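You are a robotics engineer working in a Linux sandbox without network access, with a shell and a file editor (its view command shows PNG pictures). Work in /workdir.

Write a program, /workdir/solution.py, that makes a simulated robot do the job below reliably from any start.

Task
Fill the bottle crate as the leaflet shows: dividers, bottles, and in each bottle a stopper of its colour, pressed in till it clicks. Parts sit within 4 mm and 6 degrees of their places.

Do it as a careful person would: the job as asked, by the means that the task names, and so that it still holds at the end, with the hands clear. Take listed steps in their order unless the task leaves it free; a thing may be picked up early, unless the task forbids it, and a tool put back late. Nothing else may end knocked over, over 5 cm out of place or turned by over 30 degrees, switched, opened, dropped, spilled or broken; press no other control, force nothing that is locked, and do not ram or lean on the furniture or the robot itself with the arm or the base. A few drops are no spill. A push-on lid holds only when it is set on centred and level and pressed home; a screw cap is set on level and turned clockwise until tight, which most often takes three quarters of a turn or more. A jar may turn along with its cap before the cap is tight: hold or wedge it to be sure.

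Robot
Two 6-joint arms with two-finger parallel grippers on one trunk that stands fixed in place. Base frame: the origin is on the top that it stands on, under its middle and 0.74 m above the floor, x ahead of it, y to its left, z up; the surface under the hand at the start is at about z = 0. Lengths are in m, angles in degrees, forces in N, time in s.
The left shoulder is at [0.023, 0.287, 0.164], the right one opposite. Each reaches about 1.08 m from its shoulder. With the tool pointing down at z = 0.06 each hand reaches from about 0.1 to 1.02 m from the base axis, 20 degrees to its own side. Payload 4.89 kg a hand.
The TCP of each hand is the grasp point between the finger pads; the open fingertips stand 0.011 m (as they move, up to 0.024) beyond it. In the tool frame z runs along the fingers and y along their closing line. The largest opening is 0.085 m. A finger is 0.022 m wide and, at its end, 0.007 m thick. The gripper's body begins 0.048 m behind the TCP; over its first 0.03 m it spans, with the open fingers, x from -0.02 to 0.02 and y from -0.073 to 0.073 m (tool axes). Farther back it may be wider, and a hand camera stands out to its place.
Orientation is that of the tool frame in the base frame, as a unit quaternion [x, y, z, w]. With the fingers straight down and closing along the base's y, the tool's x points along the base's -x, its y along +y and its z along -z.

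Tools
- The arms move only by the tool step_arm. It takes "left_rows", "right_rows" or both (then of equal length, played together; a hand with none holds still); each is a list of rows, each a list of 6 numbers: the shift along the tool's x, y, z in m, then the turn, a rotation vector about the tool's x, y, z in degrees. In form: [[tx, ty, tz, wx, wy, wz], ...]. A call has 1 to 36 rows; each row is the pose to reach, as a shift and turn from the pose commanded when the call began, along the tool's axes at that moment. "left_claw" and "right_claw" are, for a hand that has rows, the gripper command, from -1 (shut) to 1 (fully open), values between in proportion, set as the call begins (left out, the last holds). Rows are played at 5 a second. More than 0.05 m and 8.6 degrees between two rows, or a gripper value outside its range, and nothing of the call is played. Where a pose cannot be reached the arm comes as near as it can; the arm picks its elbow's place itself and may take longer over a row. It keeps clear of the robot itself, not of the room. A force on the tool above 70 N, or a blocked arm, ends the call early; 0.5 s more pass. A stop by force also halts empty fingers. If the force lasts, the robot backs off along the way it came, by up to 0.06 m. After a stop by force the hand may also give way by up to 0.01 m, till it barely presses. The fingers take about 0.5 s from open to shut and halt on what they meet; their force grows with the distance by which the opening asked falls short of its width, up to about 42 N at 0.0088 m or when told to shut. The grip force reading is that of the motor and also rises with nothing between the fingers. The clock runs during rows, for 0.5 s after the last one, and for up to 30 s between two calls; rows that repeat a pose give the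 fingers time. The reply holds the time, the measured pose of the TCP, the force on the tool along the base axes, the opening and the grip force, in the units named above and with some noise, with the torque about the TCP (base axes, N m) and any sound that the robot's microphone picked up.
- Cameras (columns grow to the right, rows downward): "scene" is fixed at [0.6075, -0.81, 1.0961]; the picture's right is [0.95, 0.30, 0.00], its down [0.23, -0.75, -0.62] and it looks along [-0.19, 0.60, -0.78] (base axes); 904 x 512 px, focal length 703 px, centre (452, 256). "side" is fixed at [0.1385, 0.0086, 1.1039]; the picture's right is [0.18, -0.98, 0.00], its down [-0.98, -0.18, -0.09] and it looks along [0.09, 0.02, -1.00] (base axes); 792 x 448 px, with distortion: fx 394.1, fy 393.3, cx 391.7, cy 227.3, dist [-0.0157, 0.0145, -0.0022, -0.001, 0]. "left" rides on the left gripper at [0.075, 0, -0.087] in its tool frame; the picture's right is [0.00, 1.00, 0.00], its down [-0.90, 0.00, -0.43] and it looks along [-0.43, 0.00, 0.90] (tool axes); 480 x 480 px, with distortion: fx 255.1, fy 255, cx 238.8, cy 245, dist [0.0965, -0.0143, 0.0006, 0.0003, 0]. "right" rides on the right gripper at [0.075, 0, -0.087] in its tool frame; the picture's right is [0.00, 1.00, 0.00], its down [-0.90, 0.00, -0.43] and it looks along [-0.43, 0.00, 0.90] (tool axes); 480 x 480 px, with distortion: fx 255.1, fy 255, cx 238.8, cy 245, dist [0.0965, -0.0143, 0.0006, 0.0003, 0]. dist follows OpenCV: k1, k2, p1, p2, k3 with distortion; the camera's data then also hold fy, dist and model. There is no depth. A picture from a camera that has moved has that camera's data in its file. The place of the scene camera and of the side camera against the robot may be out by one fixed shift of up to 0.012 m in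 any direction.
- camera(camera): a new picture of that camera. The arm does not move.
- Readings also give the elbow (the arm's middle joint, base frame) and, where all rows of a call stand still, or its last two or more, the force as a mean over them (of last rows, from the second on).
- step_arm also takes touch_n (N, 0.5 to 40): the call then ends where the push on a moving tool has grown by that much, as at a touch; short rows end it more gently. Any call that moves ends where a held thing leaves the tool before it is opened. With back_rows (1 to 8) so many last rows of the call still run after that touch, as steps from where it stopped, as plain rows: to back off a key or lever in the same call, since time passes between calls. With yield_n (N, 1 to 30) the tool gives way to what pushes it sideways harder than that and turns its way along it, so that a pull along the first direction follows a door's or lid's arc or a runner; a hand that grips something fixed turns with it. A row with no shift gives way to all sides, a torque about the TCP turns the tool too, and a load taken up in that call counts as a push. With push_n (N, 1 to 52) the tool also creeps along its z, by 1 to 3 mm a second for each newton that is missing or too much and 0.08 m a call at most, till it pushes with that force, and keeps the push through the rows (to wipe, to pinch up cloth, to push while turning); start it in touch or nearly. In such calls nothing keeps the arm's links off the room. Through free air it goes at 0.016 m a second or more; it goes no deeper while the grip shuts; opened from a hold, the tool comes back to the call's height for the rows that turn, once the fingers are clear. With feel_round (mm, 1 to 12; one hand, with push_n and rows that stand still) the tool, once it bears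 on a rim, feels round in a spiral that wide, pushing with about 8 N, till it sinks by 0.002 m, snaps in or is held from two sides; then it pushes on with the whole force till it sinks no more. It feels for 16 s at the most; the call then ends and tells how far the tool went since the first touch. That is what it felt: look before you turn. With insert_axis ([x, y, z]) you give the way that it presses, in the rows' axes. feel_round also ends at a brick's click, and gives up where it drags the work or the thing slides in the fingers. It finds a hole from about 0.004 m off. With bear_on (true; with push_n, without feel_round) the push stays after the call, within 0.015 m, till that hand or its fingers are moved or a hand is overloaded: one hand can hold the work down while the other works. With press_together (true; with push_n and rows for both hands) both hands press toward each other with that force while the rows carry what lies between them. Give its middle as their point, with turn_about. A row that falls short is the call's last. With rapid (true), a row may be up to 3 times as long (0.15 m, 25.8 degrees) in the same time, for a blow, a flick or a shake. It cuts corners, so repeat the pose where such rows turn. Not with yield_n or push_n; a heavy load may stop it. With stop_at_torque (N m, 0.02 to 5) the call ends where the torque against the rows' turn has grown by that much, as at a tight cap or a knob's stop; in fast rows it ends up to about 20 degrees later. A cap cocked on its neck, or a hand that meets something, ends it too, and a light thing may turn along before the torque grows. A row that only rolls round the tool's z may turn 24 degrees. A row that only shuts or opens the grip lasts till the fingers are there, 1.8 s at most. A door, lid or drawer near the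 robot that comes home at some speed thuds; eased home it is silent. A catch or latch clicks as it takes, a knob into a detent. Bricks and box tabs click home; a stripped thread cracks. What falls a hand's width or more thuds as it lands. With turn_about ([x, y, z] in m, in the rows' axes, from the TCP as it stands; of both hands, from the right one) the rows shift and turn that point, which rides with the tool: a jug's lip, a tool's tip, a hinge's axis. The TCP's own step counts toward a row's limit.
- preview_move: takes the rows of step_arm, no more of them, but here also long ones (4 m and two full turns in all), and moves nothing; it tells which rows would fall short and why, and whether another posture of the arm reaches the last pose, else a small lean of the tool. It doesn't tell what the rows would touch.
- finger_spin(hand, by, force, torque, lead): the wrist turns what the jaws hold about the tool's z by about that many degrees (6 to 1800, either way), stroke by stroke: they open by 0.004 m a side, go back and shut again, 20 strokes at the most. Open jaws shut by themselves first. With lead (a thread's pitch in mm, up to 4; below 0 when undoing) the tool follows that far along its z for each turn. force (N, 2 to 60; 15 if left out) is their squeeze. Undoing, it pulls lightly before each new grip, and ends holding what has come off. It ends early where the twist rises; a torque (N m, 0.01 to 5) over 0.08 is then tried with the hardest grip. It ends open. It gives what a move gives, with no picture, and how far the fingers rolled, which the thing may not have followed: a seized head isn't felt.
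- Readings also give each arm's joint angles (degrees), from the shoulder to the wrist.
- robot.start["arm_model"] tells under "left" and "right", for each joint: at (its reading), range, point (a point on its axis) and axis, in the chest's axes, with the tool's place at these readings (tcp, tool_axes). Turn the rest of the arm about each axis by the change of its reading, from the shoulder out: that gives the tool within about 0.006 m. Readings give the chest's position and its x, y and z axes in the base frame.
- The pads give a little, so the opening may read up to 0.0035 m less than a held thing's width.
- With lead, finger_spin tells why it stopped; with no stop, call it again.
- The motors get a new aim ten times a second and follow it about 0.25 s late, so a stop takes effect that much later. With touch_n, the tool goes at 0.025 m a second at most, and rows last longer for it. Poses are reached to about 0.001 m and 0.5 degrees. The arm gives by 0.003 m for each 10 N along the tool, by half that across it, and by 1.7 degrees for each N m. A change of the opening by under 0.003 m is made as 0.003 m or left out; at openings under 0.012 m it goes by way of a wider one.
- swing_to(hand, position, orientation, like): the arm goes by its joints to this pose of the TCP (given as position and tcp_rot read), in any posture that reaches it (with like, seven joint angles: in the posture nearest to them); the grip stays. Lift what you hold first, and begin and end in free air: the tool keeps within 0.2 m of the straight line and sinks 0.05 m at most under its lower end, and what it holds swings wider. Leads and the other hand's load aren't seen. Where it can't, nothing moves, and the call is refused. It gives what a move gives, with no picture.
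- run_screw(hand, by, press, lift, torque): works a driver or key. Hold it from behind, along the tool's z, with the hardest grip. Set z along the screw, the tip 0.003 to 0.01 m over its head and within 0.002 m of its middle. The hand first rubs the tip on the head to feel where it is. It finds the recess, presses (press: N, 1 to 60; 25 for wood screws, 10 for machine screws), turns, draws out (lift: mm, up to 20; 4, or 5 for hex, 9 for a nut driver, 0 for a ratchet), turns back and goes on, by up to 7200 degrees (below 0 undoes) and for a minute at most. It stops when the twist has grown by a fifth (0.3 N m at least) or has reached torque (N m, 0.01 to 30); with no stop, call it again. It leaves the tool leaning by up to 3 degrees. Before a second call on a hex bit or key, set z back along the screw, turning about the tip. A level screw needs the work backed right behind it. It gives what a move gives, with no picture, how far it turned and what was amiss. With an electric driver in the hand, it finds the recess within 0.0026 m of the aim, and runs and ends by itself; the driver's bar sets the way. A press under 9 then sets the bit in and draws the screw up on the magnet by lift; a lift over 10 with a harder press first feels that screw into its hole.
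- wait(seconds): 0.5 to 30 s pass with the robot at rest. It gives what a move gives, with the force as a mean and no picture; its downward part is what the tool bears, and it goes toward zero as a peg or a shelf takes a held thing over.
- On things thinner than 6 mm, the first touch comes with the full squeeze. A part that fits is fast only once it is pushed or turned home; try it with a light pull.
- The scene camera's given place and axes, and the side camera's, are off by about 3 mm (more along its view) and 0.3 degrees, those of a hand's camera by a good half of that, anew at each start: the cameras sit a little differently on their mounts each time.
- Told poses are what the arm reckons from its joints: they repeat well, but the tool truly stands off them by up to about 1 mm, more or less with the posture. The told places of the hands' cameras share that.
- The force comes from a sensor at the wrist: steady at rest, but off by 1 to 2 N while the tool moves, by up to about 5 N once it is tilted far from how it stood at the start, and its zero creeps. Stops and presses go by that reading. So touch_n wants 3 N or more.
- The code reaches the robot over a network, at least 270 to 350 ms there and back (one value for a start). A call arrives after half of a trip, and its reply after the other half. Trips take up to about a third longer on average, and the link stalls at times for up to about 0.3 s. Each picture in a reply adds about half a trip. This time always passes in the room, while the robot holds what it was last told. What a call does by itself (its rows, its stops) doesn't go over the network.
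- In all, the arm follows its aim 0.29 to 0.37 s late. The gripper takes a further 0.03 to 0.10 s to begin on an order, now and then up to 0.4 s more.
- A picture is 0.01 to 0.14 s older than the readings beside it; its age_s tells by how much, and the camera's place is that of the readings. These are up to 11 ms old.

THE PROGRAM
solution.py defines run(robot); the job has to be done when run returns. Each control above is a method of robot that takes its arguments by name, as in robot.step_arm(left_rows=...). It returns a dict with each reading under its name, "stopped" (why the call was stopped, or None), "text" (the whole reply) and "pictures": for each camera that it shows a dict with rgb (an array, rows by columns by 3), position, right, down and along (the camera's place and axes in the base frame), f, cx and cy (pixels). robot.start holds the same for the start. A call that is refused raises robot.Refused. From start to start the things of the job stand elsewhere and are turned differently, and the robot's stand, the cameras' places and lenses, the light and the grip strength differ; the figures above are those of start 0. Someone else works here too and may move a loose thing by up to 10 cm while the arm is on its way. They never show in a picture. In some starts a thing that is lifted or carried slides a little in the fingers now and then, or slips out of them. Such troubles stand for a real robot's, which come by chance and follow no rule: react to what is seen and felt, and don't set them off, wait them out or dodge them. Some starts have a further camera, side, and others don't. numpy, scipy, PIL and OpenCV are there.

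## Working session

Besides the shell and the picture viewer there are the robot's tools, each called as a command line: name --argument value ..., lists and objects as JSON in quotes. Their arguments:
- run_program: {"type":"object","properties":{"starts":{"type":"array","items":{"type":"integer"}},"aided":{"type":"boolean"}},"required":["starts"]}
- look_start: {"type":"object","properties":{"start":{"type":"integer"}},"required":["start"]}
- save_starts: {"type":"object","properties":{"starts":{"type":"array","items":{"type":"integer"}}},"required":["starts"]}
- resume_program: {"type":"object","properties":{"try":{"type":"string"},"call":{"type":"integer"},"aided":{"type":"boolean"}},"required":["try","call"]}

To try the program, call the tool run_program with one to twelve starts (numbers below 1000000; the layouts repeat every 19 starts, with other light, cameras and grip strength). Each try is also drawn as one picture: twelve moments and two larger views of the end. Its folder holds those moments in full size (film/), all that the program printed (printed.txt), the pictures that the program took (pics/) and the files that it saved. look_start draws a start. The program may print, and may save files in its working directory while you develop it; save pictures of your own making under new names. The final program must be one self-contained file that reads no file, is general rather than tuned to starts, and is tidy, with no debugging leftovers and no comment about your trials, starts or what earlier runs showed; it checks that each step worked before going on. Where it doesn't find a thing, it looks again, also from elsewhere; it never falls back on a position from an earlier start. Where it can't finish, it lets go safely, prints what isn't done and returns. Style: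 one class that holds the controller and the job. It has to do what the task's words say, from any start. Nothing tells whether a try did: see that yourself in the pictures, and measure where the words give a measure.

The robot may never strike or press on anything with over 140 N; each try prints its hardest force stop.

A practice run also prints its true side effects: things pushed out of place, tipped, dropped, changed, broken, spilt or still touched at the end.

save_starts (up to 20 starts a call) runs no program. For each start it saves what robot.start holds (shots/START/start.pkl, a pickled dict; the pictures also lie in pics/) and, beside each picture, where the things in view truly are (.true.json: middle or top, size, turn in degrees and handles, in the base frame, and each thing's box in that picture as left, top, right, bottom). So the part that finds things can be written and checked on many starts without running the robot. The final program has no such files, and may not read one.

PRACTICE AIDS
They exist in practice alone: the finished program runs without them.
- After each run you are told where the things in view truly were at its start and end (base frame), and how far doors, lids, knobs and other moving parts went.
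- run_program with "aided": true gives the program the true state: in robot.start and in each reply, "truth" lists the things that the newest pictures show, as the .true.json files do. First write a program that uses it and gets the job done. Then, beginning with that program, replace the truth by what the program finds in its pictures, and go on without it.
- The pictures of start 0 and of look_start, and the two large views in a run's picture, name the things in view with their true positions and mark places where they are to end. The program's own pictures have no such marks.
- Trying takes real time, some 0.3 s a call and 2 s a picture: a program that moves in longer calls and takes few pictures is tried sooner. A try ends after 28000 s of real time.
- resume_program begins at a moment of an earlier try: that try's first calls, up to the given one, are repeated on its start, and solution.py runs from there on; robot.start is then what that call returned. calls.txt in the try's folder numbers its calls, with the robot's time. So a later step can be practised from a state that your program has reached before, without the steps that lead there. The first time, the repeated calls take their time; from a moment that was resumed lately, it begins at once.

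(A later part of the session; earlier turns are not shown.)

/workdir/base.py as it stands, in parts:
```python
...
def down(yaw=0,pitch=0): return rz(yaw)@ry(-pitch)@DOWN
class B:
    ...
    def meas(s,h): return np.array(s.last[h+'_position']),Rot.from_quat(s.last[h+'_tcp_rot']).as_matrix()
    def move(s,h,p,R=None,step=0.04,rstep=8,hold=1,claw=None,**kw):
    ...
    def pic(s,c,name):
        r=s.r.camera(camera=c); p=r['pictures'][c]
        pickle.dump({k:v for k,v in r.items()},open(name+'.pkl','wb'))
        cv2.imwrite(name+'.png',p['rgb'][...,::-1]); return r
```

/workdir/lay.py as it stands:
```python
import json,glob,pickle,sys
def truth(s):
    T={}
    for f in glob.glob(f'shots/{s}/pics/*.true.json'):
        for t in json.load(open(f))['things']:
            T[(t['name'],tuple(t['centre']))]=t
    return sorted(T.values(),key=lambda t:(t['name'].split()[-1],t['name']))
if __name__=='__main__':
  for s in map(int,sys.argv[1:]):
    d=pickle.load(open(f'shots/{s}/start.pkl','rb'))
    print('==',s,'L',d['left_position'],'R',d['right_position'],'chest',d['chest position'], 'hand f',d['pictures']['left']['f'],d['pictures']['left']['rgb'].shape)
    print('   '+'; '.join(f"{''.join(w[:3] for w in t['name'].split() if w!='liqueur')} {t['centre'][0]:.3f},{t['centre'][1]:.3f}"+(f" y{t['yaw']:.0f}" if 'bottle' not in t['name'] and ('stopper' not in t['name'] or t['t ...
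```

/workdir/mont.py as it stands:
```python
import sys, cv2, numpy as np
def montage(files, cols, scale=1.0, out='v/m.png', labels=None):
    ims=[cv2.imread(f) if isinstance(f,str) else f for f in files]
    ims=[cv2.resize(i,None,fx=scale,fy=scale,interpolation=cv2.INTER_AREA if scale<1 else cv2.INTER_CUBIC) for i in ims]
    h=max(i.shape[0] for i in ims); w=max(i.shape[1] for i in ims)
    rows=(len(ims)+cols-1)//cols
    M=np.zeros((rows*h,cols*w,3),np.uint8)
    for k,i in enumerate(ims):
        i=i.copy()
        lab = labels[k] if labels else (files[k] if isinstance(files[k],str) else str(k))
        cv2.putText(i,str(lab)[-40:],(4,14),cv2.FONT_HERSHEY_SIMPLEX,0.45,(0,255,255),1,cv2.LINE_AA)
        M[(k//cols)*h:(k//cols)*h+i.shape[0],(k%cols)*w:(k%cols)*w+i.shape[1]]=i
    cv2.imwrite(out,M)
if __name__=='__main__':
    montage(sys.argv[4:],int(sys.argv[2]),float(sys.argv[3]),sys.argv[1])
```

```bash
cd /workdir; ls runs/003_start1 runs/003_start1/*/ | head -80; head -c 3500 runs/003_start1/printed.txt; cat runs/003_start1/calls.txt | cut -c1-200 | head -20
```

```text
runs/003_start1:
bot0.pkl
bot0.png
bot1.pkl
bot1.png
calls.txt
crate0.pkl
crate0.png
crate1.pkl
crate1.png
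div0.pkl
div0.png
div1.pkl
div1.png
div2.pkl
div2.png
film
film.png
leaf0.pkl
leaf0.png
leaf1.pkl
leaf1.png
leaf2.pkl
leaf2.png
leaf3.pkl
leaf3.png
leaf4.pkl
leaf4.png
pics
printed.txt
solution.py
st0.pkl
st0.png

runs/003_start1/film/:
00_0s.png
01_6s.png
02_6s.png
03_12s.png
04_17s.png
05_24s.png
06_24s.png
07_30s.png
08_37s.png
09_45s.png
10_45s.png
11_50s.png

runs/003_start1/pics/:
000_left.json
000_left.png
000_right.json
000_right.png
000_scene.json
000_scene.png
000_side.json
000_side.png
003_left.json
003_left.png
006_left.json
006_left.png
008_left.json
008_left.png
011_left.json
011_left.png
013_left.json
013_left.png
017_left.json
017_left.png
019_left.json
019_left.png
023_left.json
023_left.png
025_left.json
025_left.png
029_right.json
029_right.png
031_right.json
031_right.png
035_right.json
dict_keys(['stopped', 'text', 't', 'left_position', 'left_tcp_rot', 'left_wrist_force', 'left_torque', 'left_gripper_width', 'left_grip_force', 'left_joint angles', 'left_elbow', 'right_position', 'right_tcp_rot', 'right_wrist_force', 'right_torque', 'right_gripper_width', 'right_grip_force', 'right_joint angles', 'right_elbow', 'chest position', 'chest axes', 'truth', 'pictures', 'arm_model'])
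t: 1.8
left_position: [0.45, 0.2178, 0.36]
left_tcp_rot: [-0.001, 1.0, 0.0, 0.001]
left_wrist_force: [0.2, 0.3, 0.1]
left_torque: [-0.02, 0.01, 0.01]
left_gripper_width: 0.0851
left_grip_force: 0.0
left_joint angles: [9.6, -10.0, 0.0, 97.1, 87.3, 90.0, 9.8]
left_elbow: [-0.0139, 0.425, 0.583]
right_position: [0.6531, -0.282, 0.2722]
right_tcp_rot: [0.0, 1.0, 0.0, 0.0]
right_wrist_force: [0.1, -0.1, -0.6]
right_torque: [0.0, 0.02, 0.0]
right_gripper_width: 0.0851
right_grip_force: 0.0
right_joint angles: [0.4, 14.6, 0.0, 84.4, 99.0, 90.0, 0.4]
right_elbow: [0.1671, -0.4119, 0.5754]
left joints allow a turn about the tool's z of: [180.0, -160.0]
chest position: [-0.0, 0.0001, 0.1639]
chest axes: [[1.0, 0.0001, 0.0], [-0.0001, 1.0, 0.0], [0.0, 0.0, 1.0]]
dict_keys(['stopped', 'text', 't', 'left_position', 'left_tcp_rot', 'left_wrist_force', 'left_torque', 'left_gripper_width', 'left_grip_force', 'left_joint angles', 'left_elbow', 'right_position', 'right_tcp_rot', 'right_wrist_force', 'right_torque', 'right_gripper_width', 'right_grip_force', 'right_joint angles', 'right_elbow', "left joints allow a turn about the tool's z of", 'chest position', 'chest axes', 'truth', 'pictures']) dict_keys([])
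taken
{'stopped': None, 'text': 'every row is in reach', 'every row is in reach': '', 'truth': [{'name': 'slotted divider', 'centre': [0.523, -0.112, 0.044], 'size': [0.127, 0.006, 0.064], 'yaw': -5.0, 'tilt': 0, 'foot_top_z': [0.012, 0.076]}, {'name': 'slotted divider', 'centre': [0.519, -0.168, 0.044], 'size': [0.127, 0.006, 0.064], 'yaw': -5.0, 'tilt': 0, 'foot_top_z': [0.012, 0.076]}, {'name': 'cream liqueur bottle', 'centre': [0.208, -0.076, 0.075], 'size': [0.05, 0.05, 0.15], 'yaw': -72.0, 'tilt': 0, 'foot_top_z': [0.0, 0.15]}, {'name': 'cream liqueur bottle', 'centre': [0.235, 0.33, 0.075], 'size': [0.05, 0.05, 0.15], 'yaw': 3.0, 'tilt': 0, 'foot_top_z': [0.0, 0.15]}, {'name': 'red liqueur bottle', 'centre': [0.419, 0.319, 0.075], 'size': [0.05, 0.05, 0.15], 'yaw': 69.0, 'tilt': 0, 'foot_top_z': [0.0, 0.15]}, {'name': 'red liqueur bottle', 'centre': [0.178, 0.382, 0.075], 'size': [0.05, 0.05, 0.15], 'yaw': 176.0, 'tilt': 0, 'foot_top_z': [0.0, 0.15]}, {'name': 'green liqueur bottle', 'centre': [0.324, 0.29, 0.075], 'size': [0.05, 0.05, 0.15], 'yaw': -178.0, 'tilt': 0, 'foot_top_z': [0.0, 0.15]}, {'name': 'green liqueur bottle', 'centre': [0.217, 0.147, 0.075], 'size': [0.05, 0.05, 0.15], 'yaw': 85.0, 'tilt': 0, 'foot_top_z': [0.0, 0.15]}, {'name': 'cream stopper', 'centre': [0.385, -0.059, 0.015], 'size': [0.03, 0.03, 0.03], 'yaw': -160.0, 'tilt': 0, 'foot_top_z': [0.0, 0.03]}, {'name': 'cream stopper', 'centre': [0.52, -0.259, 0.015], 'size': [0.03, 0.03, 0.03], 'yaw': -161.0, 'tilt': 0, 'foot_top_z': [0.0, 0.03]}, {'name': 'red stopper', 'centre': [0.213, 0.021, 0.015], 'size': [0.03, 0.03, 0.03], 'yaw': 131.0, 'tilt': 0, 'foot_top_z': [0.0, 0.03]}, {'name': 'red stopper', 'centre': [0.609, -0.033, 0.015], 'size': [0.03, 0.03, 0.03], 'yaw': -74.0, 'tilt': 0, 'foot_top_z':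 [0.0, 0.03]}, {'name': 'green stopper', 'centre': [0.099, -0.113, 0.015], 'size1 1.8 s step_arm
2 3.4 s step_arm
3 3.8 s camera
4 6.0 s step_arm
5 6.4 s camera
6 8.7 s step_arm
7 9.1 s camera
8 11.5 s step_arm
9 11.9 s camera
10 14.2 s step_arm
11 14.5 s camera
12 17.4 s step_arm
13 19.3 s step_arm
14 19.6 s camera
15 21.5 s step_arm
16 21.8 s camera
17 23.7 s step_arm
18 26.0 s step_arm
19 26.3 s camera
20 27.8 s step_arm
```

```bash
cd /workdir; python3 - <<'EOF'
import cv2
from mont import montage
d='runs/003_start1/'
montage([cv2.rotate(cv2.imread(d+f'leaf{i}.png'),cv2.ROTATE_180) for i in (4,3,2,1)],2,1.8,'v/a.png')
montage([d+f'{n}.png' for n in 'crate0 crate1 bot0 bot1 div0 div1 st0 div2 leaf0'.split()],3,1.25,'v/b.png')
EOF
```

```text
(no output)
```

View /workdir/v/a.png

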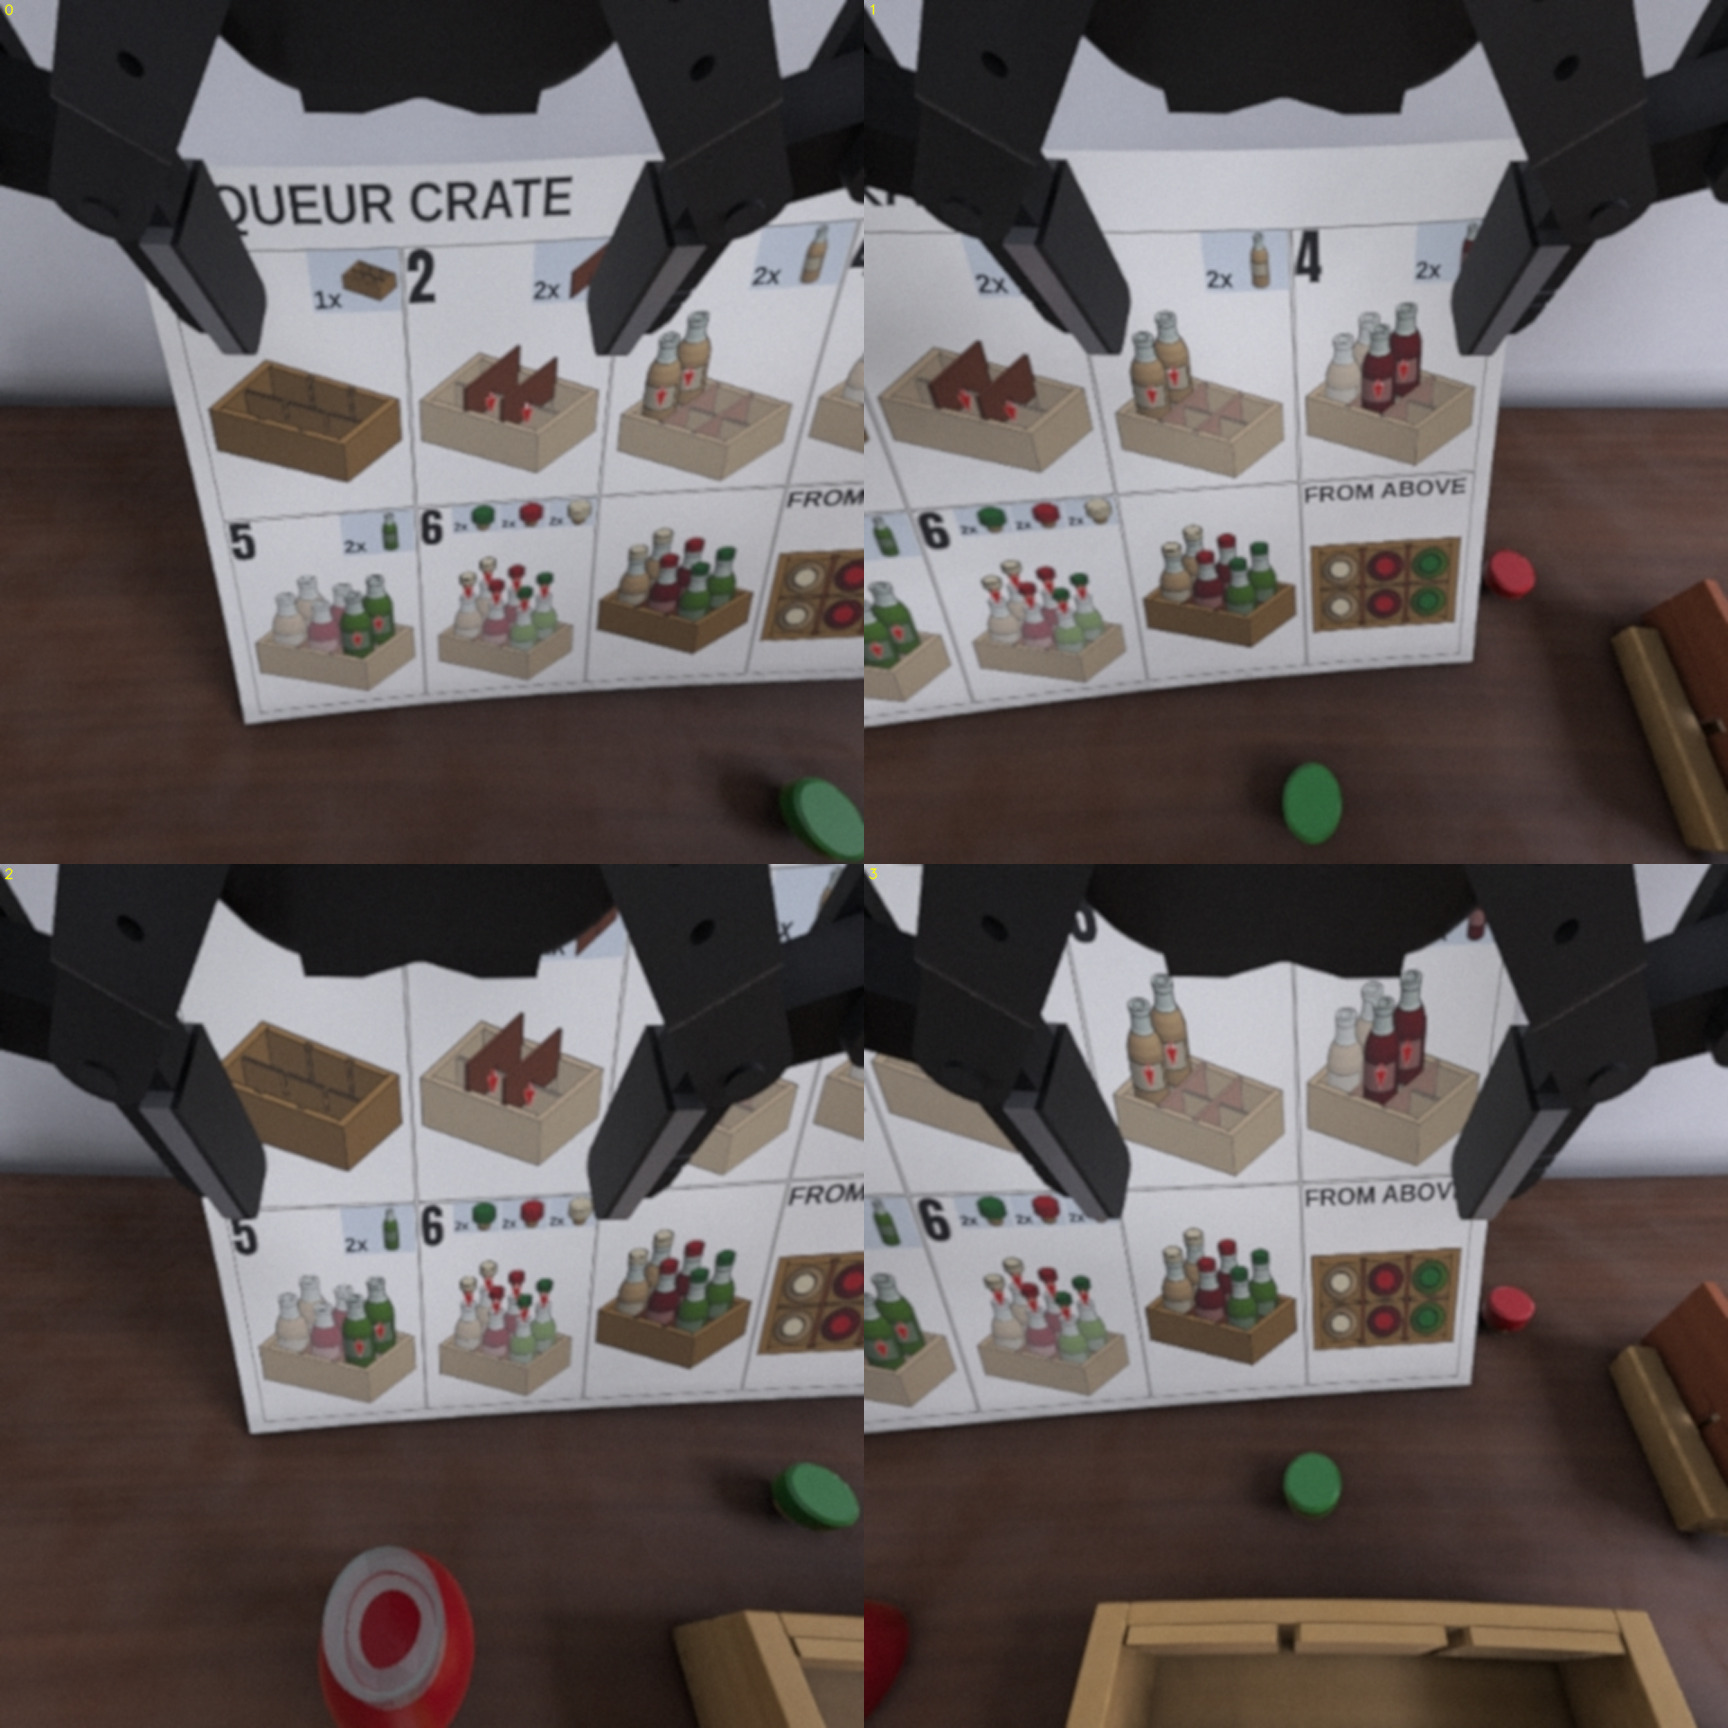

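View /workdir/v/b.png

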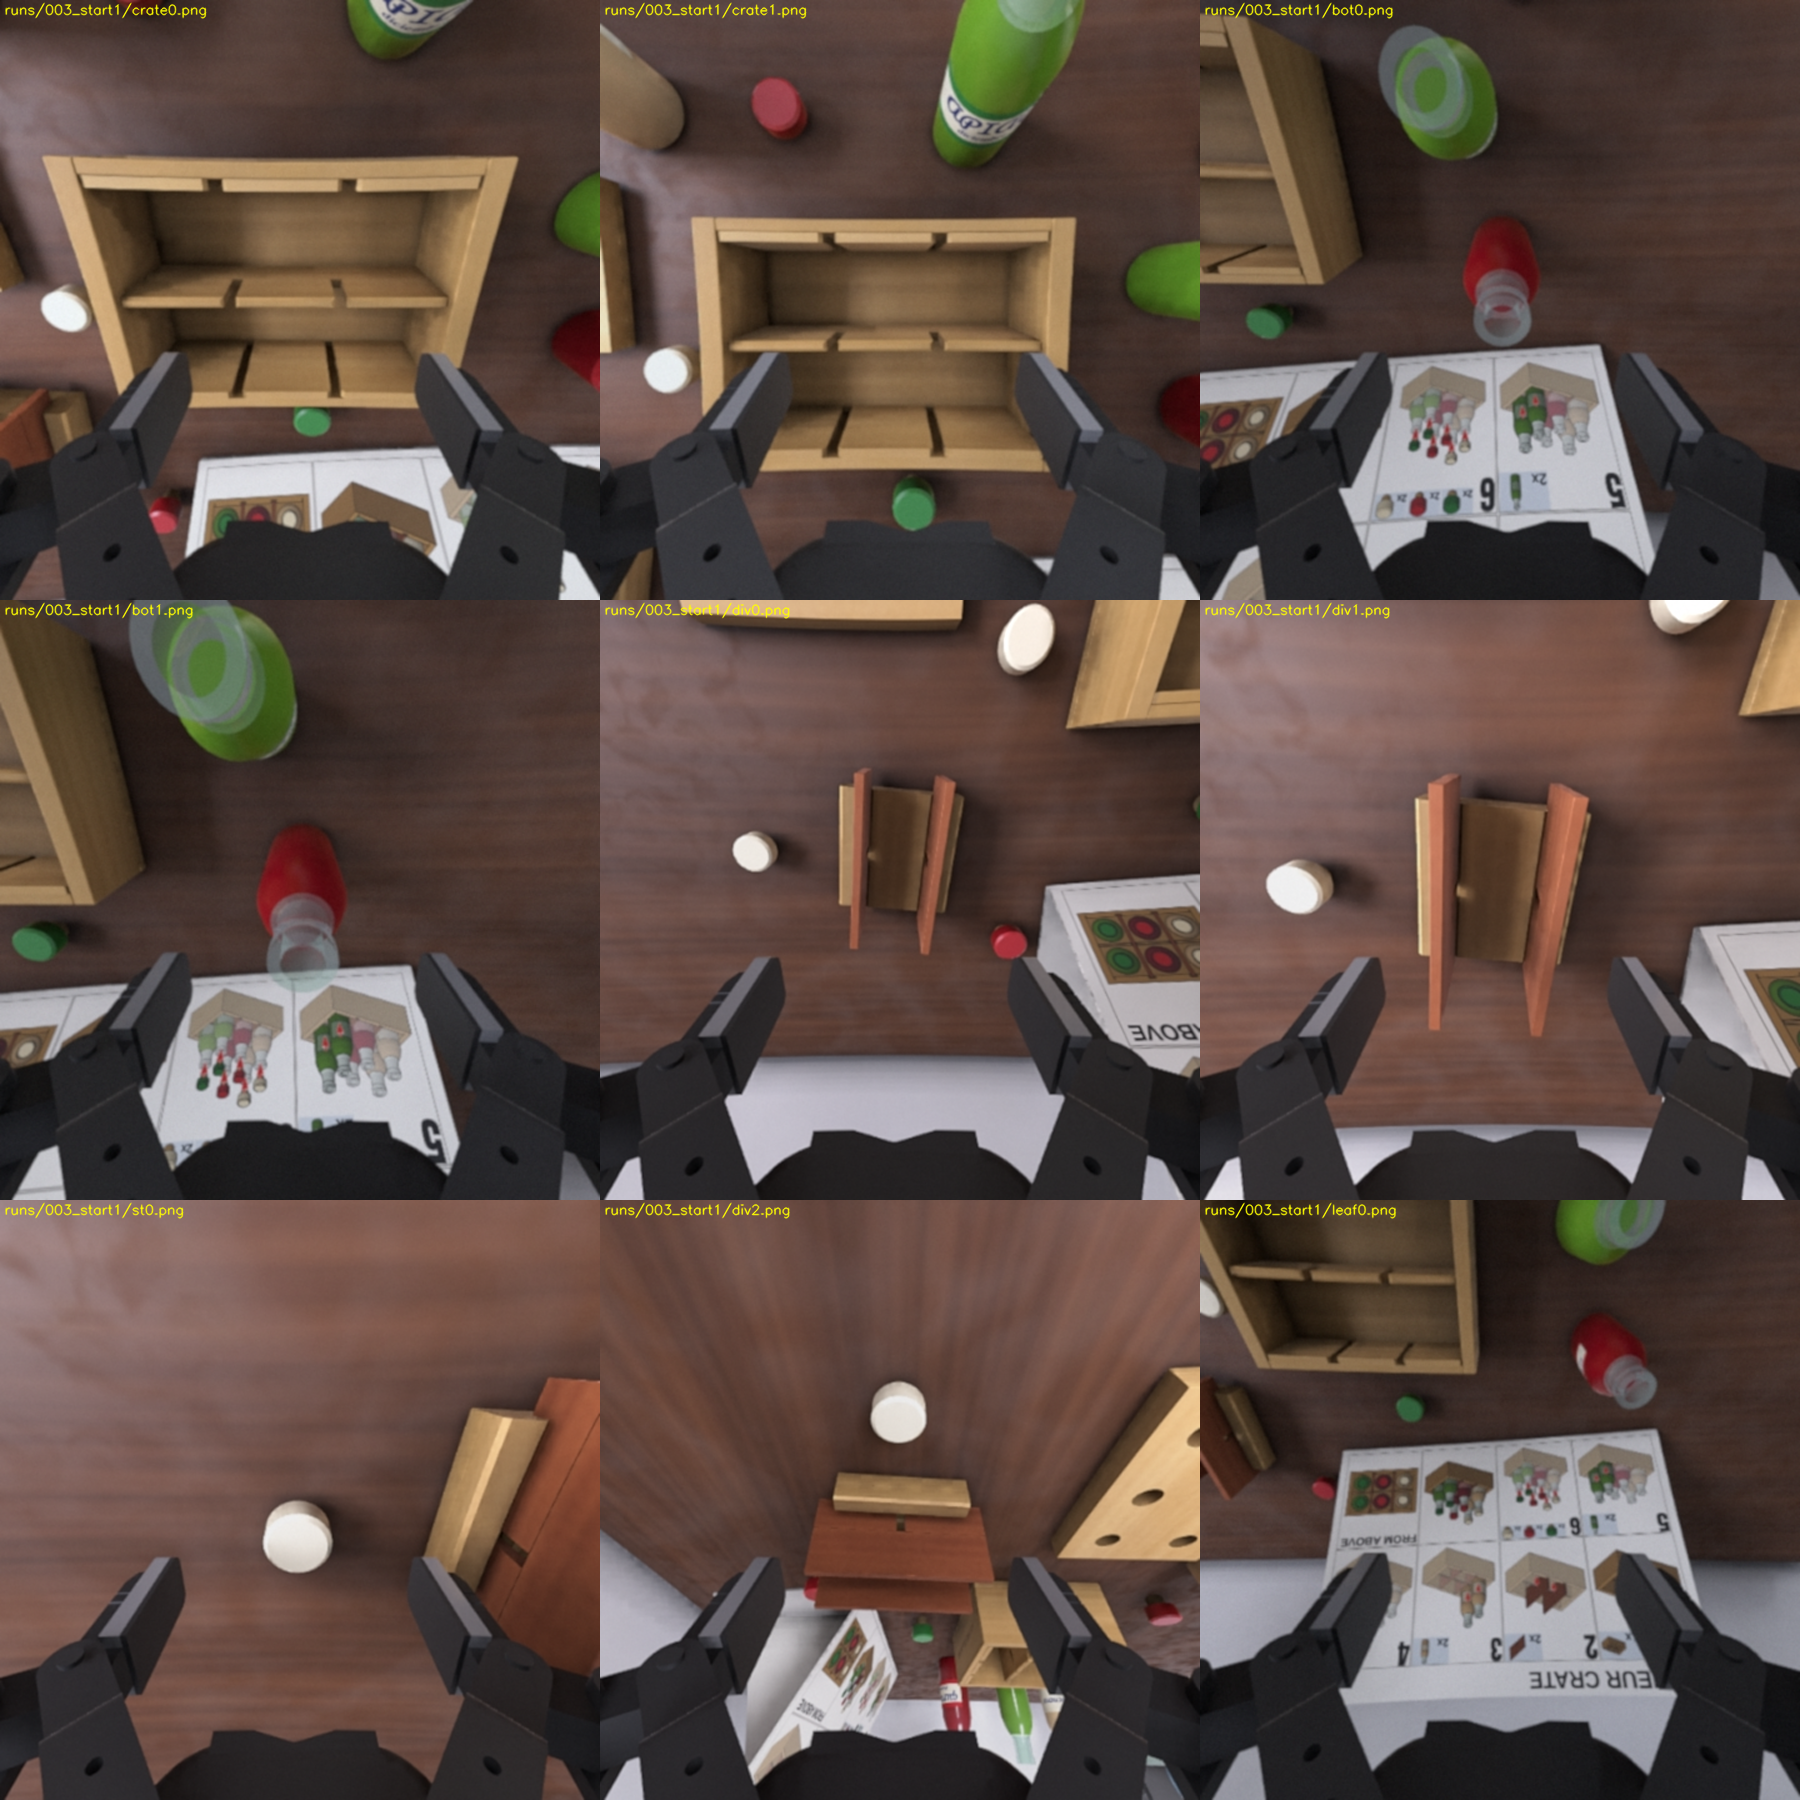

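```bash
cd /workdir; cat > cam.py <<'EOF'
import numpy as np, cv2, pickle, json
def proj(p,P):
    P=np.asarray(P,float); R=np.array([p['right'],p['down'],p['along']],float)
    c=(P-np.array(p['position']))@R.T
    z=np.maximum(c[...,2],1e-6); x=c[...,0]/z; y=c[...,1]/z
    k=p.get('dist',np.zeros(5)); r2=np.minimum(x*x+y*y,3)
    g=1+k[0]*r2+k[1]*r2**2+k[4]*r2**3
    xd=x*g+2*k[2]*x*y+k[3]*(r2+2*x*x); yd=y*g+k[2]*(r2+2*y*y)+2*k[3]*x*y
    return np.stack([p['f']*xd+p['cx'],p.get('fy',p['f'])*yd+p['cy']],-1)
def ray(p,uv):
    K=np.array([[p['f'],0,p['cx']],[0,p.get('fy',p['f']),p['cy']],[0,0,1]])
    n=cv2.undistortPoints(np.array(uv,float).reshape(-1,1,2),K,np.array(p.get('dist',np.zeros(5)),float)).reshape(-1,2)
    return np.c_[n,np.ones(len(n))]@np.array([p['right'],p['down'],p['along']])
def hit(p,uv,z):
    d=ray(p,uv); o=np.array(p['position']); return o+d*((z-o[2])/d[:,2])[:,None]
def rect(p,o,u,v,w,h,res):
    a,b=np.meshgrid((np.arange(int(w/res))+.5)*res-w/2,(np.arange(int(h/res))+.5)*res-h/2)
    P=np.array(o)+a[...,None]*np.array(u)+b[...,None]*np.array(v)
    m=proj(p,P).astype(np.float32)
    return cv2.remap(p['rgb'],m[...,0],m[...,1],cv2.INTER_CUBIC)[...,::-1].copy()
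def load(f):
    d=pickle.load(open(f,'rb')); return list(d['pictures'].values())[0],d
EOF
python3 - <<'EOF'
from cam import *; from lay import truth; from mont import montage
ims=[];labs=[]
for s in range(19):
    d=pickle.load(open(f'shots/{s}/start.pkl','rb'))
    L=[t for t in truth(s) if t['name']=='leaflet']
    if not L: L=[dict(centre=[.65,.32,0],yaw=-90)]
    L=L[0]; a=np.radians(L['yaw']); u=np.array([np.cos(a),np.sin(a),0]); n=np.array([-np.sin(a),np.cos(a),0])
    up=n*0.55+np.array([0,0,.835])
    o=np.array([*L['centre'][:2],0.133])-n*0.008
    for c in (['left'] if s not in(5,17,2,10) else ['scene','side']):
        ims.append(rect(d['pictures'][c],o-up*0.03,u,-up,0.46,0.3,0.0015)); labs.append(f'{s}{c}')
montage(ims,5,1,'v/a.png',labs)
p,d=load('runs/003_start1/crate1.pkl'); print([t for t in d['truth'] if 'crate' in t['name']])
for n in 'crate0 crate1'.split():
    p,d=load(f'runs/003_start1/{n}.pkl'); print([(t['name']) for t in d['truth']])
ims=[]
for n in 'crate0 crate1'.split():
    p,d=load(f'runs/003_start1/{n}.pkl')
    im=rect(p,[0.36,0.09,0.07],[0,-1,0],[-1,0,0],0.24,0.17,0.00016)
    for i in range(0,im.shape[1],625//10): pass
    ims.append(im)
montage(ims[1:],1,1,'v/b.png')
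EOF
```

```text
[{'name': 'bottle crate', 'centre': [0.36, 0.09, 0.035], 'size': [0.204, 0.142, 0.07], 'yaw': -90.0, 'tilt': 0, 'foot_top_z': [0.0, 0.07]}]
['slotted divider', 'slotted divider', 'cream liqueur bottle', 'cream liqueur bottle', 'red liqueur bottle', 'red liqueur bottle', 'green liqueur bottle', 'green liqueur bottle', 'cream stopper', 'cream stopper', 'red stopper', 'red stopper', 'green stopper', 'green stopper', 'bottle crate', 'leaflet']
['slotted divider', 'slotted divider', 'cream liqueur bottle', 'cream liqueur bottle', 'red liqueur bottle', 'red liqueur bottle', 'green liqueur bottle', 'green liqueur bottle', 'cream stopper', 'cream stopper', 'red stopper', 'red stopper', 'green stopper', 'green stopper', 'bottle crate', 'leaflet']
```

View /workdir/v/a.png

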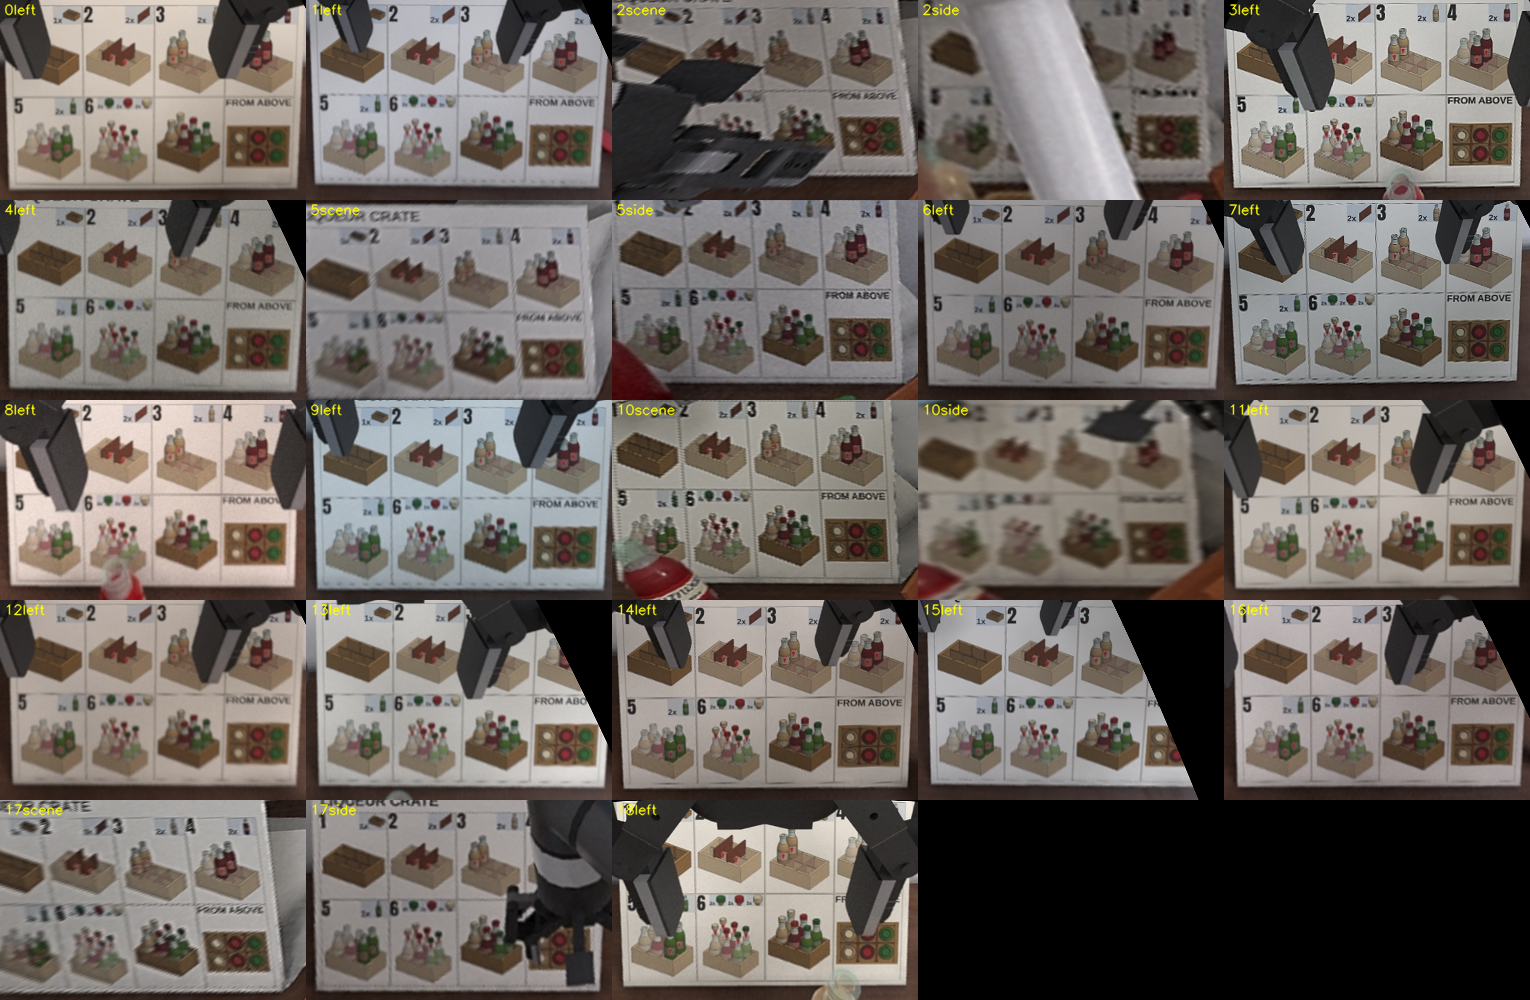

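View /workdir/v/b.png

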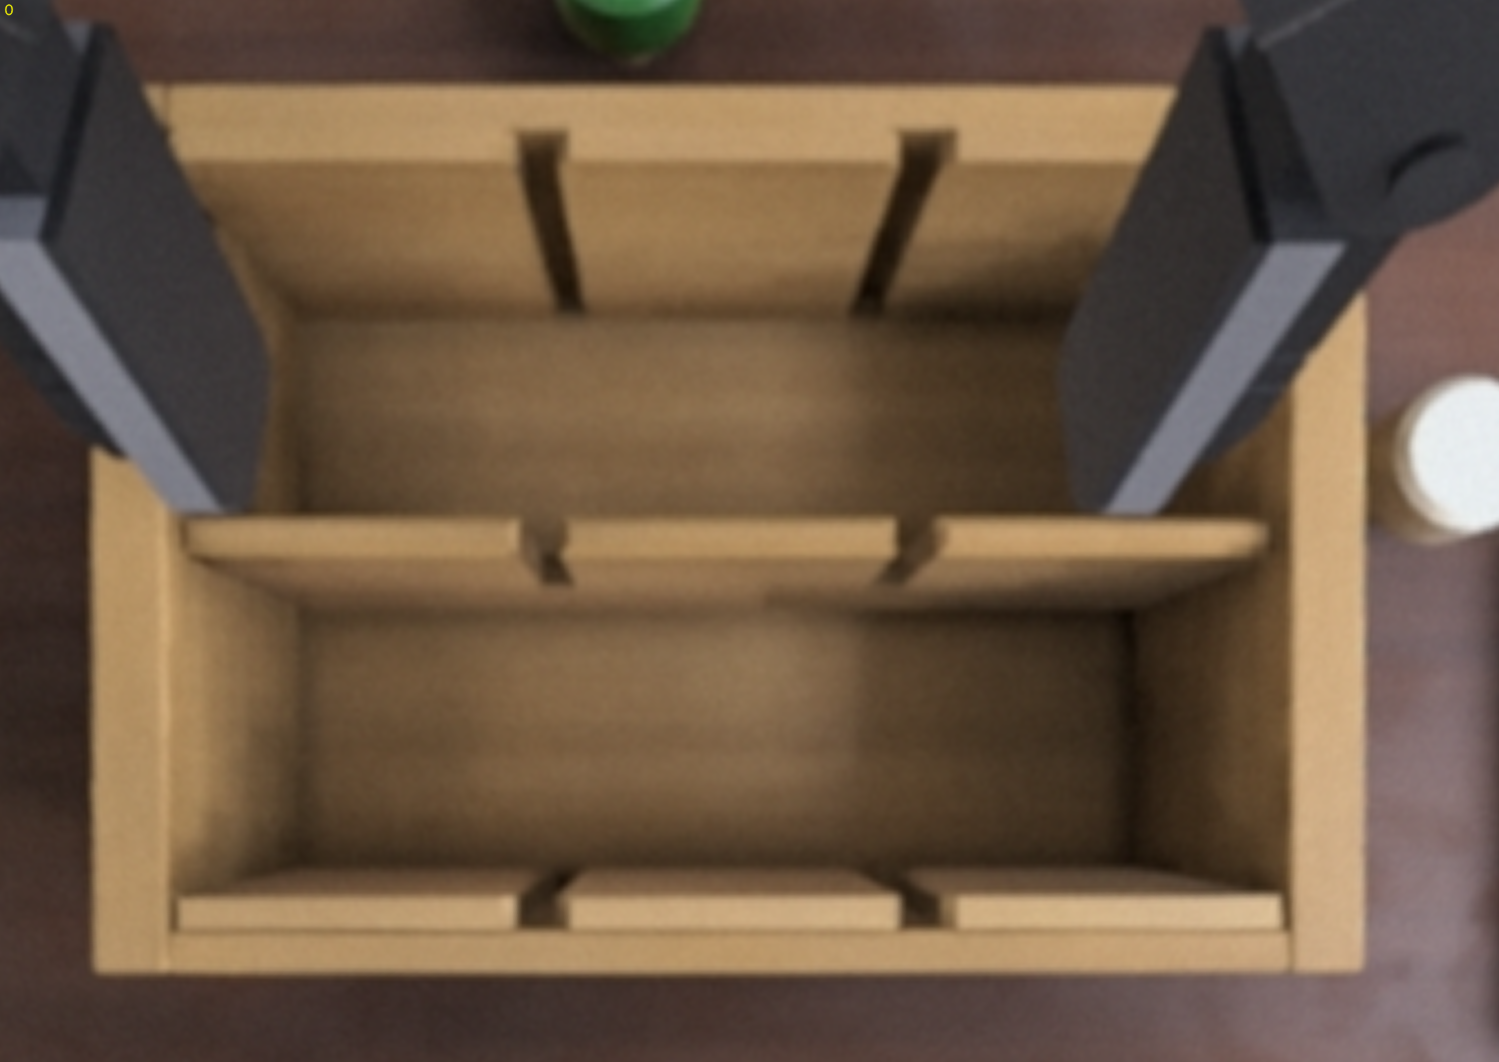

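```bash
cd /workdir
cat base.py > solution.py; cat >> solution.py <<'EOF'
def show(tag,r,h):
    print(tag,'t',r['t'],r[h+'_position'],r[h+'_tcp_rot'],'F',r[h+'_wrist_force'],'T',r[h+'_torque'],'w',r[h+'_gripper_width'],r[h+'_grip_force'],'stopped:',r['stopped'])
    for l in r['text'].split('\n'):
        if not l.startswith(('left','right','chest','t:')): print('    >',l)
def tr(r,name):
    return [(t['centre'],t['yaw'],t['tilt']) for t in r['truth'] if name in t['name']]
def run(robot):
    b=B(robot)
    def mv(tag,h,p,R=None,**k):
        b.cmd[h]=b.meas(h); r=b.move(h,p,R,**k); show(tag,r,h); return r
    mv('park','left',[0.45,0.42,0.35],down(0))
    for i,(c,y) in enumerate([([0.523,-0.112],0.121),([0.519,-0.168],0.059)]):
        mv('over','right',[*c,0.15],down(-5),claw=-0.3)
        b.pic('right',f'd{i}a')
        mv('down','right',[*c,0.073],down(-5))
        r=mv('shut','right',[*c,0.073],down(-5),claw=-1,hold=3)
        b.pic('right',f'd{i}b')
        r=mv('up','right',[*c,0.16],down(-5),step=0.02); print(tr(r,'divider'))
        r=mv('go','right',[0.36,y,0.16],down(0)); print(tr(r,'divider'))
        r=mv('go','right',[0.36,y,0.14],down(0)); print(tr(r,'divider'))
        b.pic('right',f'd{i}c')
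        if i==0:
            mv('l','left',[0.36,0.3,0.2],down(-90,25)); b.pic('left','sideR0')
            mv('l','left',[0.36,0.38,0.3],down(-90,40)); b.pic('left','sideR1')
            mv('park','left',[0.45,0.42,0.35],down(0))
        r=mv('ins','right',[0.36,y,0.06],down(0),touch_n=5,step=0.005); print(tr(r,'divider'),tr(r,'crate'))
        p=r['right_position']
        b.last=r=robot.step_arm(right_rows=[[0]*6]*10,push_n=10,feel_round=3); show('feel',r,'right'); print(tr(r,'divider'),tr(r,'crate'))
        b.pic('right',f'd{i}d')
        p=r['right_position']
        mv('open','right',p,claw=-0.4,hold=3)
        r=mv('up','right',[p[0],p[1],0.2]); print(tr(r,'divider'),tr(r,'crate'))
    b.pic('right','d2')
    mv('park','right',[0.45,-0.3,0.3],down(0))
    c=[0.419,0.319]
    mv('over','left',[*c,0.22],down(0),claw=0.3); b.pic('left','b0')
    mv('down','left',[*c,0.145],down(0)); b.pic('left','b1')
    mv('shut','left',[*c,0.145],down(0),claw=-1,hold=3); b.pic('left','b2')
    r=mv('up','left',[*c,0.32],down(0),hold=4); b.pic('left','b3'); print(tr(r,'red liq'))
    r=mv('go','left',[0.391,0.09,0.32],down(0));
    r=mv('go','left',[0.391,0.09,0.23],down(0)); b.pic('left','b4'); print(tr(r,'red liq'))
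    mv('r','right',[0.39,-0.17,0.22],down(90,35)); b.pic('right','sideL0')
    mv('park','right',[0.45,-0.3,0.3],down(0))
    r=mv('ins','left',[0.391,0.09,0.14],down(0),touch_n=5,step=0.005); print(tr(r,'red liq'),tr(r,'crate'))
    p=r['left_position']
    mv('open','left',p,claw=0.1,hold=3)
    r=mv('up','left',[p[0],p[1],0.25]); print(tr(r,'red liq'),tr(r,'crate')); b.pic('left','b5')
    mv('park','left',[0.45,0.42,0.35],down(0))
    c=[0.609,-0.033]
    mv('over','right',[*c,0.3],down(0),claw=0.2)
    mv('over','right',[*c,0.08],down(0),claw=0.2); b.pic('right','s0')
    mv('down','right',[*c,0.036],down(0))
    mv('shut','right',[*c,0.036],down(0),claw=-1,hold=3); b.pic('right','s1')
    r=mv('up','right',[*c,0.3],down(0)); print(tr(r,'red sto')); b.pic('right','s2')
    r=mv('go','right',[0.391,0.09,0.25],down(0)); b.pic('right','s3')
    r=mv('go','right',[0.391,0.09,0.20],down(0)); b.pic('right','s4'); print(tr(r,'red sto'))
    mv('l','left',[0.39,0.33,0.24],down(-90,40)); b.pic('left','sideR2')
    mv('park','left',[0.45,0.42,0.35],down(0))
    r=mv('ins','right',[0.391,0.09,0.16],down(0),touch_n=4,step=0.005); print(tr(r,'red sto'),tr(r,'red liq'))
    for f in (10,20,30,40,50):
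        b.last=r=robot.step_arm(right_rows=[[0]*6]*8,push_n=f); show(f'push{f}',r,'right'); print(tr(r,'red sto'),tr(r,'red liq'))
    p=r['right_position']
    mv('open','right',p,claw=0.1,hold=3)
    r=mv('up','right',[p[0],p[1],0.25]); print(tr(r,'red sto'),tr(r,'red liq')); b.pic('right','s5')
EOF
```

```text
(no output)
```

run_program --starts '[1]' --aided true

```text
start 1: the program ran to its end; ended at 164 s after 79 calls; force stops 0; side effects: none; picture: runs/004_start1/film.png
truly, at the start (base frame, m): slotted divider middle [0.523, -0.112, 0.044], turned -5.0 degrees; slotted divider middle [0.519, -0.168, 0.044], turned -5.0 degrees; cream liqueur bottle middle [0.208, -0.076, 0.075], turned -72.0 degrees; cream liqueur bottle middle [0.235, 0.33, 0.075], turned 3.0 degrees; red liqueur bottle middle [0.419, 0.319, 0.075], turned 69.0 degrees; red liqueur bottle middle [0.178, 0.382, 0.075], turned 176.0 degrees; green liqueur bottle middle [0.324, 0.29, 0.075], turned -178.0 degrees; green liqueur bottle middle [0.217, 0.147, 0.075], turned 85.0 degrees; cream stopper middle [0.385, -0.059, 0.015], turned -160.0 degrees; cream stopper middle [0.52, -0.259, 0.015], turned -161.0 degrees; red stopper middle [0.213, 0.021, 0.015], turned 131.0 degrees; red stopper middle [0.609, -0.033, 0.015], turned -74.0 degrees; green stopper middle [0.099, -0.113, 0.015], turned -15.0 degrees; green stopper middle [0.486, 0.109, 0.015], turned 135.0 degrees; leaflet middle [0.636, 0.218, 0.133], turned -85.0 degrees; divider rack middle [0.521, -0.14, 0.013], turned -5.0 degrees
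truly, at the end (base frame, m): slotted divider middle [0.363, 0.121, 0.04], turned 0.0 degrees; slotted divider middle [0.36, 0.059, 0.077], turned 0.0 degrees; cream liqueur bottle middle [0.208, -0.076, 0.075], turned -72.0 degrees; cream liqueur bottle middle [0.235, 0.33, 0.075], turned 3.0 degrees; red liqueur bottle middle [0.391, 0.091, 0.083], turned 68.0 degrees; red liqueur bottle middle [0.178, 0.382, 0.075], turned 176.0 degrees; green liqueur bottle middle [0.324, 0.29, 0.075], turned -178.0 degrees; green liqueur bottle middle [0.217, 0.147, 0.075], turned 85.0 degrees; cream stopper middle [0.385, -0.059, 0.015], turned -160.0 degrees; cream stopper middle [0.52, -0.259, 0.015], turned -161.0 degrees; red stopper middle [0.213, 0.021, 0.015], turned 131.0 degrees; red stopper middle [0.391, 0.091, 0.159], turned -75.0 degrees; green stopper middle [0.099, -0.113, 0.015], turned -15.0 degrees; green stopper middle [0.486, 0.109, 0.015], turned 135.0 degrees; bottle crate middle [0.363, 0.09, 0.035], turned -90.0 degrees; leaflet middle [0.656, 0.228, 0.133], turned -82.0 degrees
002, 1.0, -0.001, -0.002] F [-0.4, 0.4, -1.2] T [-0.06, -0.05, -0.02] w 0.0471 0.1 stopped: None
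ins t 145.9 [0.3913, 0.0907, 0.1821] [-0.001, 1.0, 0.002, 0.001] F [0.5, -0.2, 1.3] T [-0.04, 0.09, 0.0] w 0.0296 40.9 stopped: stopped in row 6 (right hand): the force on the tool changed by as much as was asked; the commanded pose now lies on the row's line, as far along as the tool got
    > stopped in row 6 (right hand): the force on the tool changed by as much as was asked; the commanded pose now lies on the row's line, as far along as the tool got
[([0.213, 0.021, 0.015], 131.0, 0), ([0.391, 0.091, 0.161], -74.0, 0)] [([0.391, 0.09, 0.083], 69.0, 0), ([0.178, 0.382, 0.075], 176.0, 0)]
push10 t 148.4 [0.3916, 0.091, 0.1819] [-0.001, 1.0, 0.003, 0.002] F [-0.4, -1.2, 10.7] T [-0.07, 0.14, 0.02] w 0.0296 40.1 stopped: None
[([0.213, 0.021, 0.015], 131.0, 0), ([0.391, 0.091, 0.16], -74.0, 0)] [([0.391, 0.091, 0.083], 69.0, 0), ([0.178, 0.382, 0.075], 176.0, 0)]
push20 t 150.9 [0.3916, 0.0907, 0.1808] [-0.002, 1.0, 0.003, 0.004] F [0.0, -1.4, 17.4] T [-0.09, 0.13, 0.05] w 0.0296 41.0 stopped: None
    > heard: snap
[([0.213, 0.021, 0.015], 131.0, 0), ([0.391, 0.091, 0.159], -74.0, 0)] [([0.391, 0.091, 0.083], 69.0, 0), ([0.178, 0.382, 0.075], 176.0, 0)]
push30 t 153.5 [0.392, 0.0907, 0.1744] [0.0, 1.0, 0.003, 0.003] F [-1.4, -2.1, 26.7] T [-0.08, 0.08, 0.14] w 0.0296 41.2 stopped: None
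[([0.213, 0.021, 0.015], 131.0, 0), ([0.391, 0.091, 0.159], -75.0, 0)] [([0.391, 0.091, 0.083], 68.0, 0), ([0.178, 0.382, 0.075], 176.0, 0)]
push40 t 156.0 [0.3928, 0.0908, 0.1573] [-0.001, 1.0, 0.0, 0.005] F [0.1, -2.7, 36.7] T [-0.33, 0.18, 0.06] w 0.0293 40.9 stopped: None
[([0.213, 0.021, 0.015], 131.0, 0), ([0.391, 0.091, 0.159], -75.0, 0)] [([0.391, 0.091, 0.083], 68.0, 0), ([0.178, 0.382, 0.075], 176.0, 0)]
push50 t 158.5 [0.3935, 0.0911, 0.1561] [0.0, 1.0, 0.001, 0.006] F [-3.2, -4.5, 49.1] T [-0.29, 0.15, 0.01] w 0.0293 40.5 stopped: None
[([0.213, 0.021, 0.015], 131.0, 0), ([0.392, 0.091, 0.159], -75.0, 0)] [([0.391, 0.091, 0.083], 68.0, 0), ([0.178, 0.382, 0.075], 176.0, 0)]
open t 161.4 [0.3935, 0.0912, 0.1562] [0.0, 1.0, 0.001, 0.007] F [0.2, -0.1, -0.4] T [0.0, 0.04, -0.01] w 0.0467 0.0 stopped: None
up t 163.1 [0.3924, 0.09, 0.227] [0.0, 1.0, -0.002, 0.004] F [0.4, -0.3, -0.6] T [0.02, 0.05, -0.01] w 0.0467 0.0 stopped: None
[([0.213, 0.021, 0.015], 131.0, 0), ([0.391, 0.091, 0.159], -75.0, 0)] [([0.391, 0.091, 0.083], 68.0, 0), ([0.178, 0.382, 0.075], 176.0, 0)]
```

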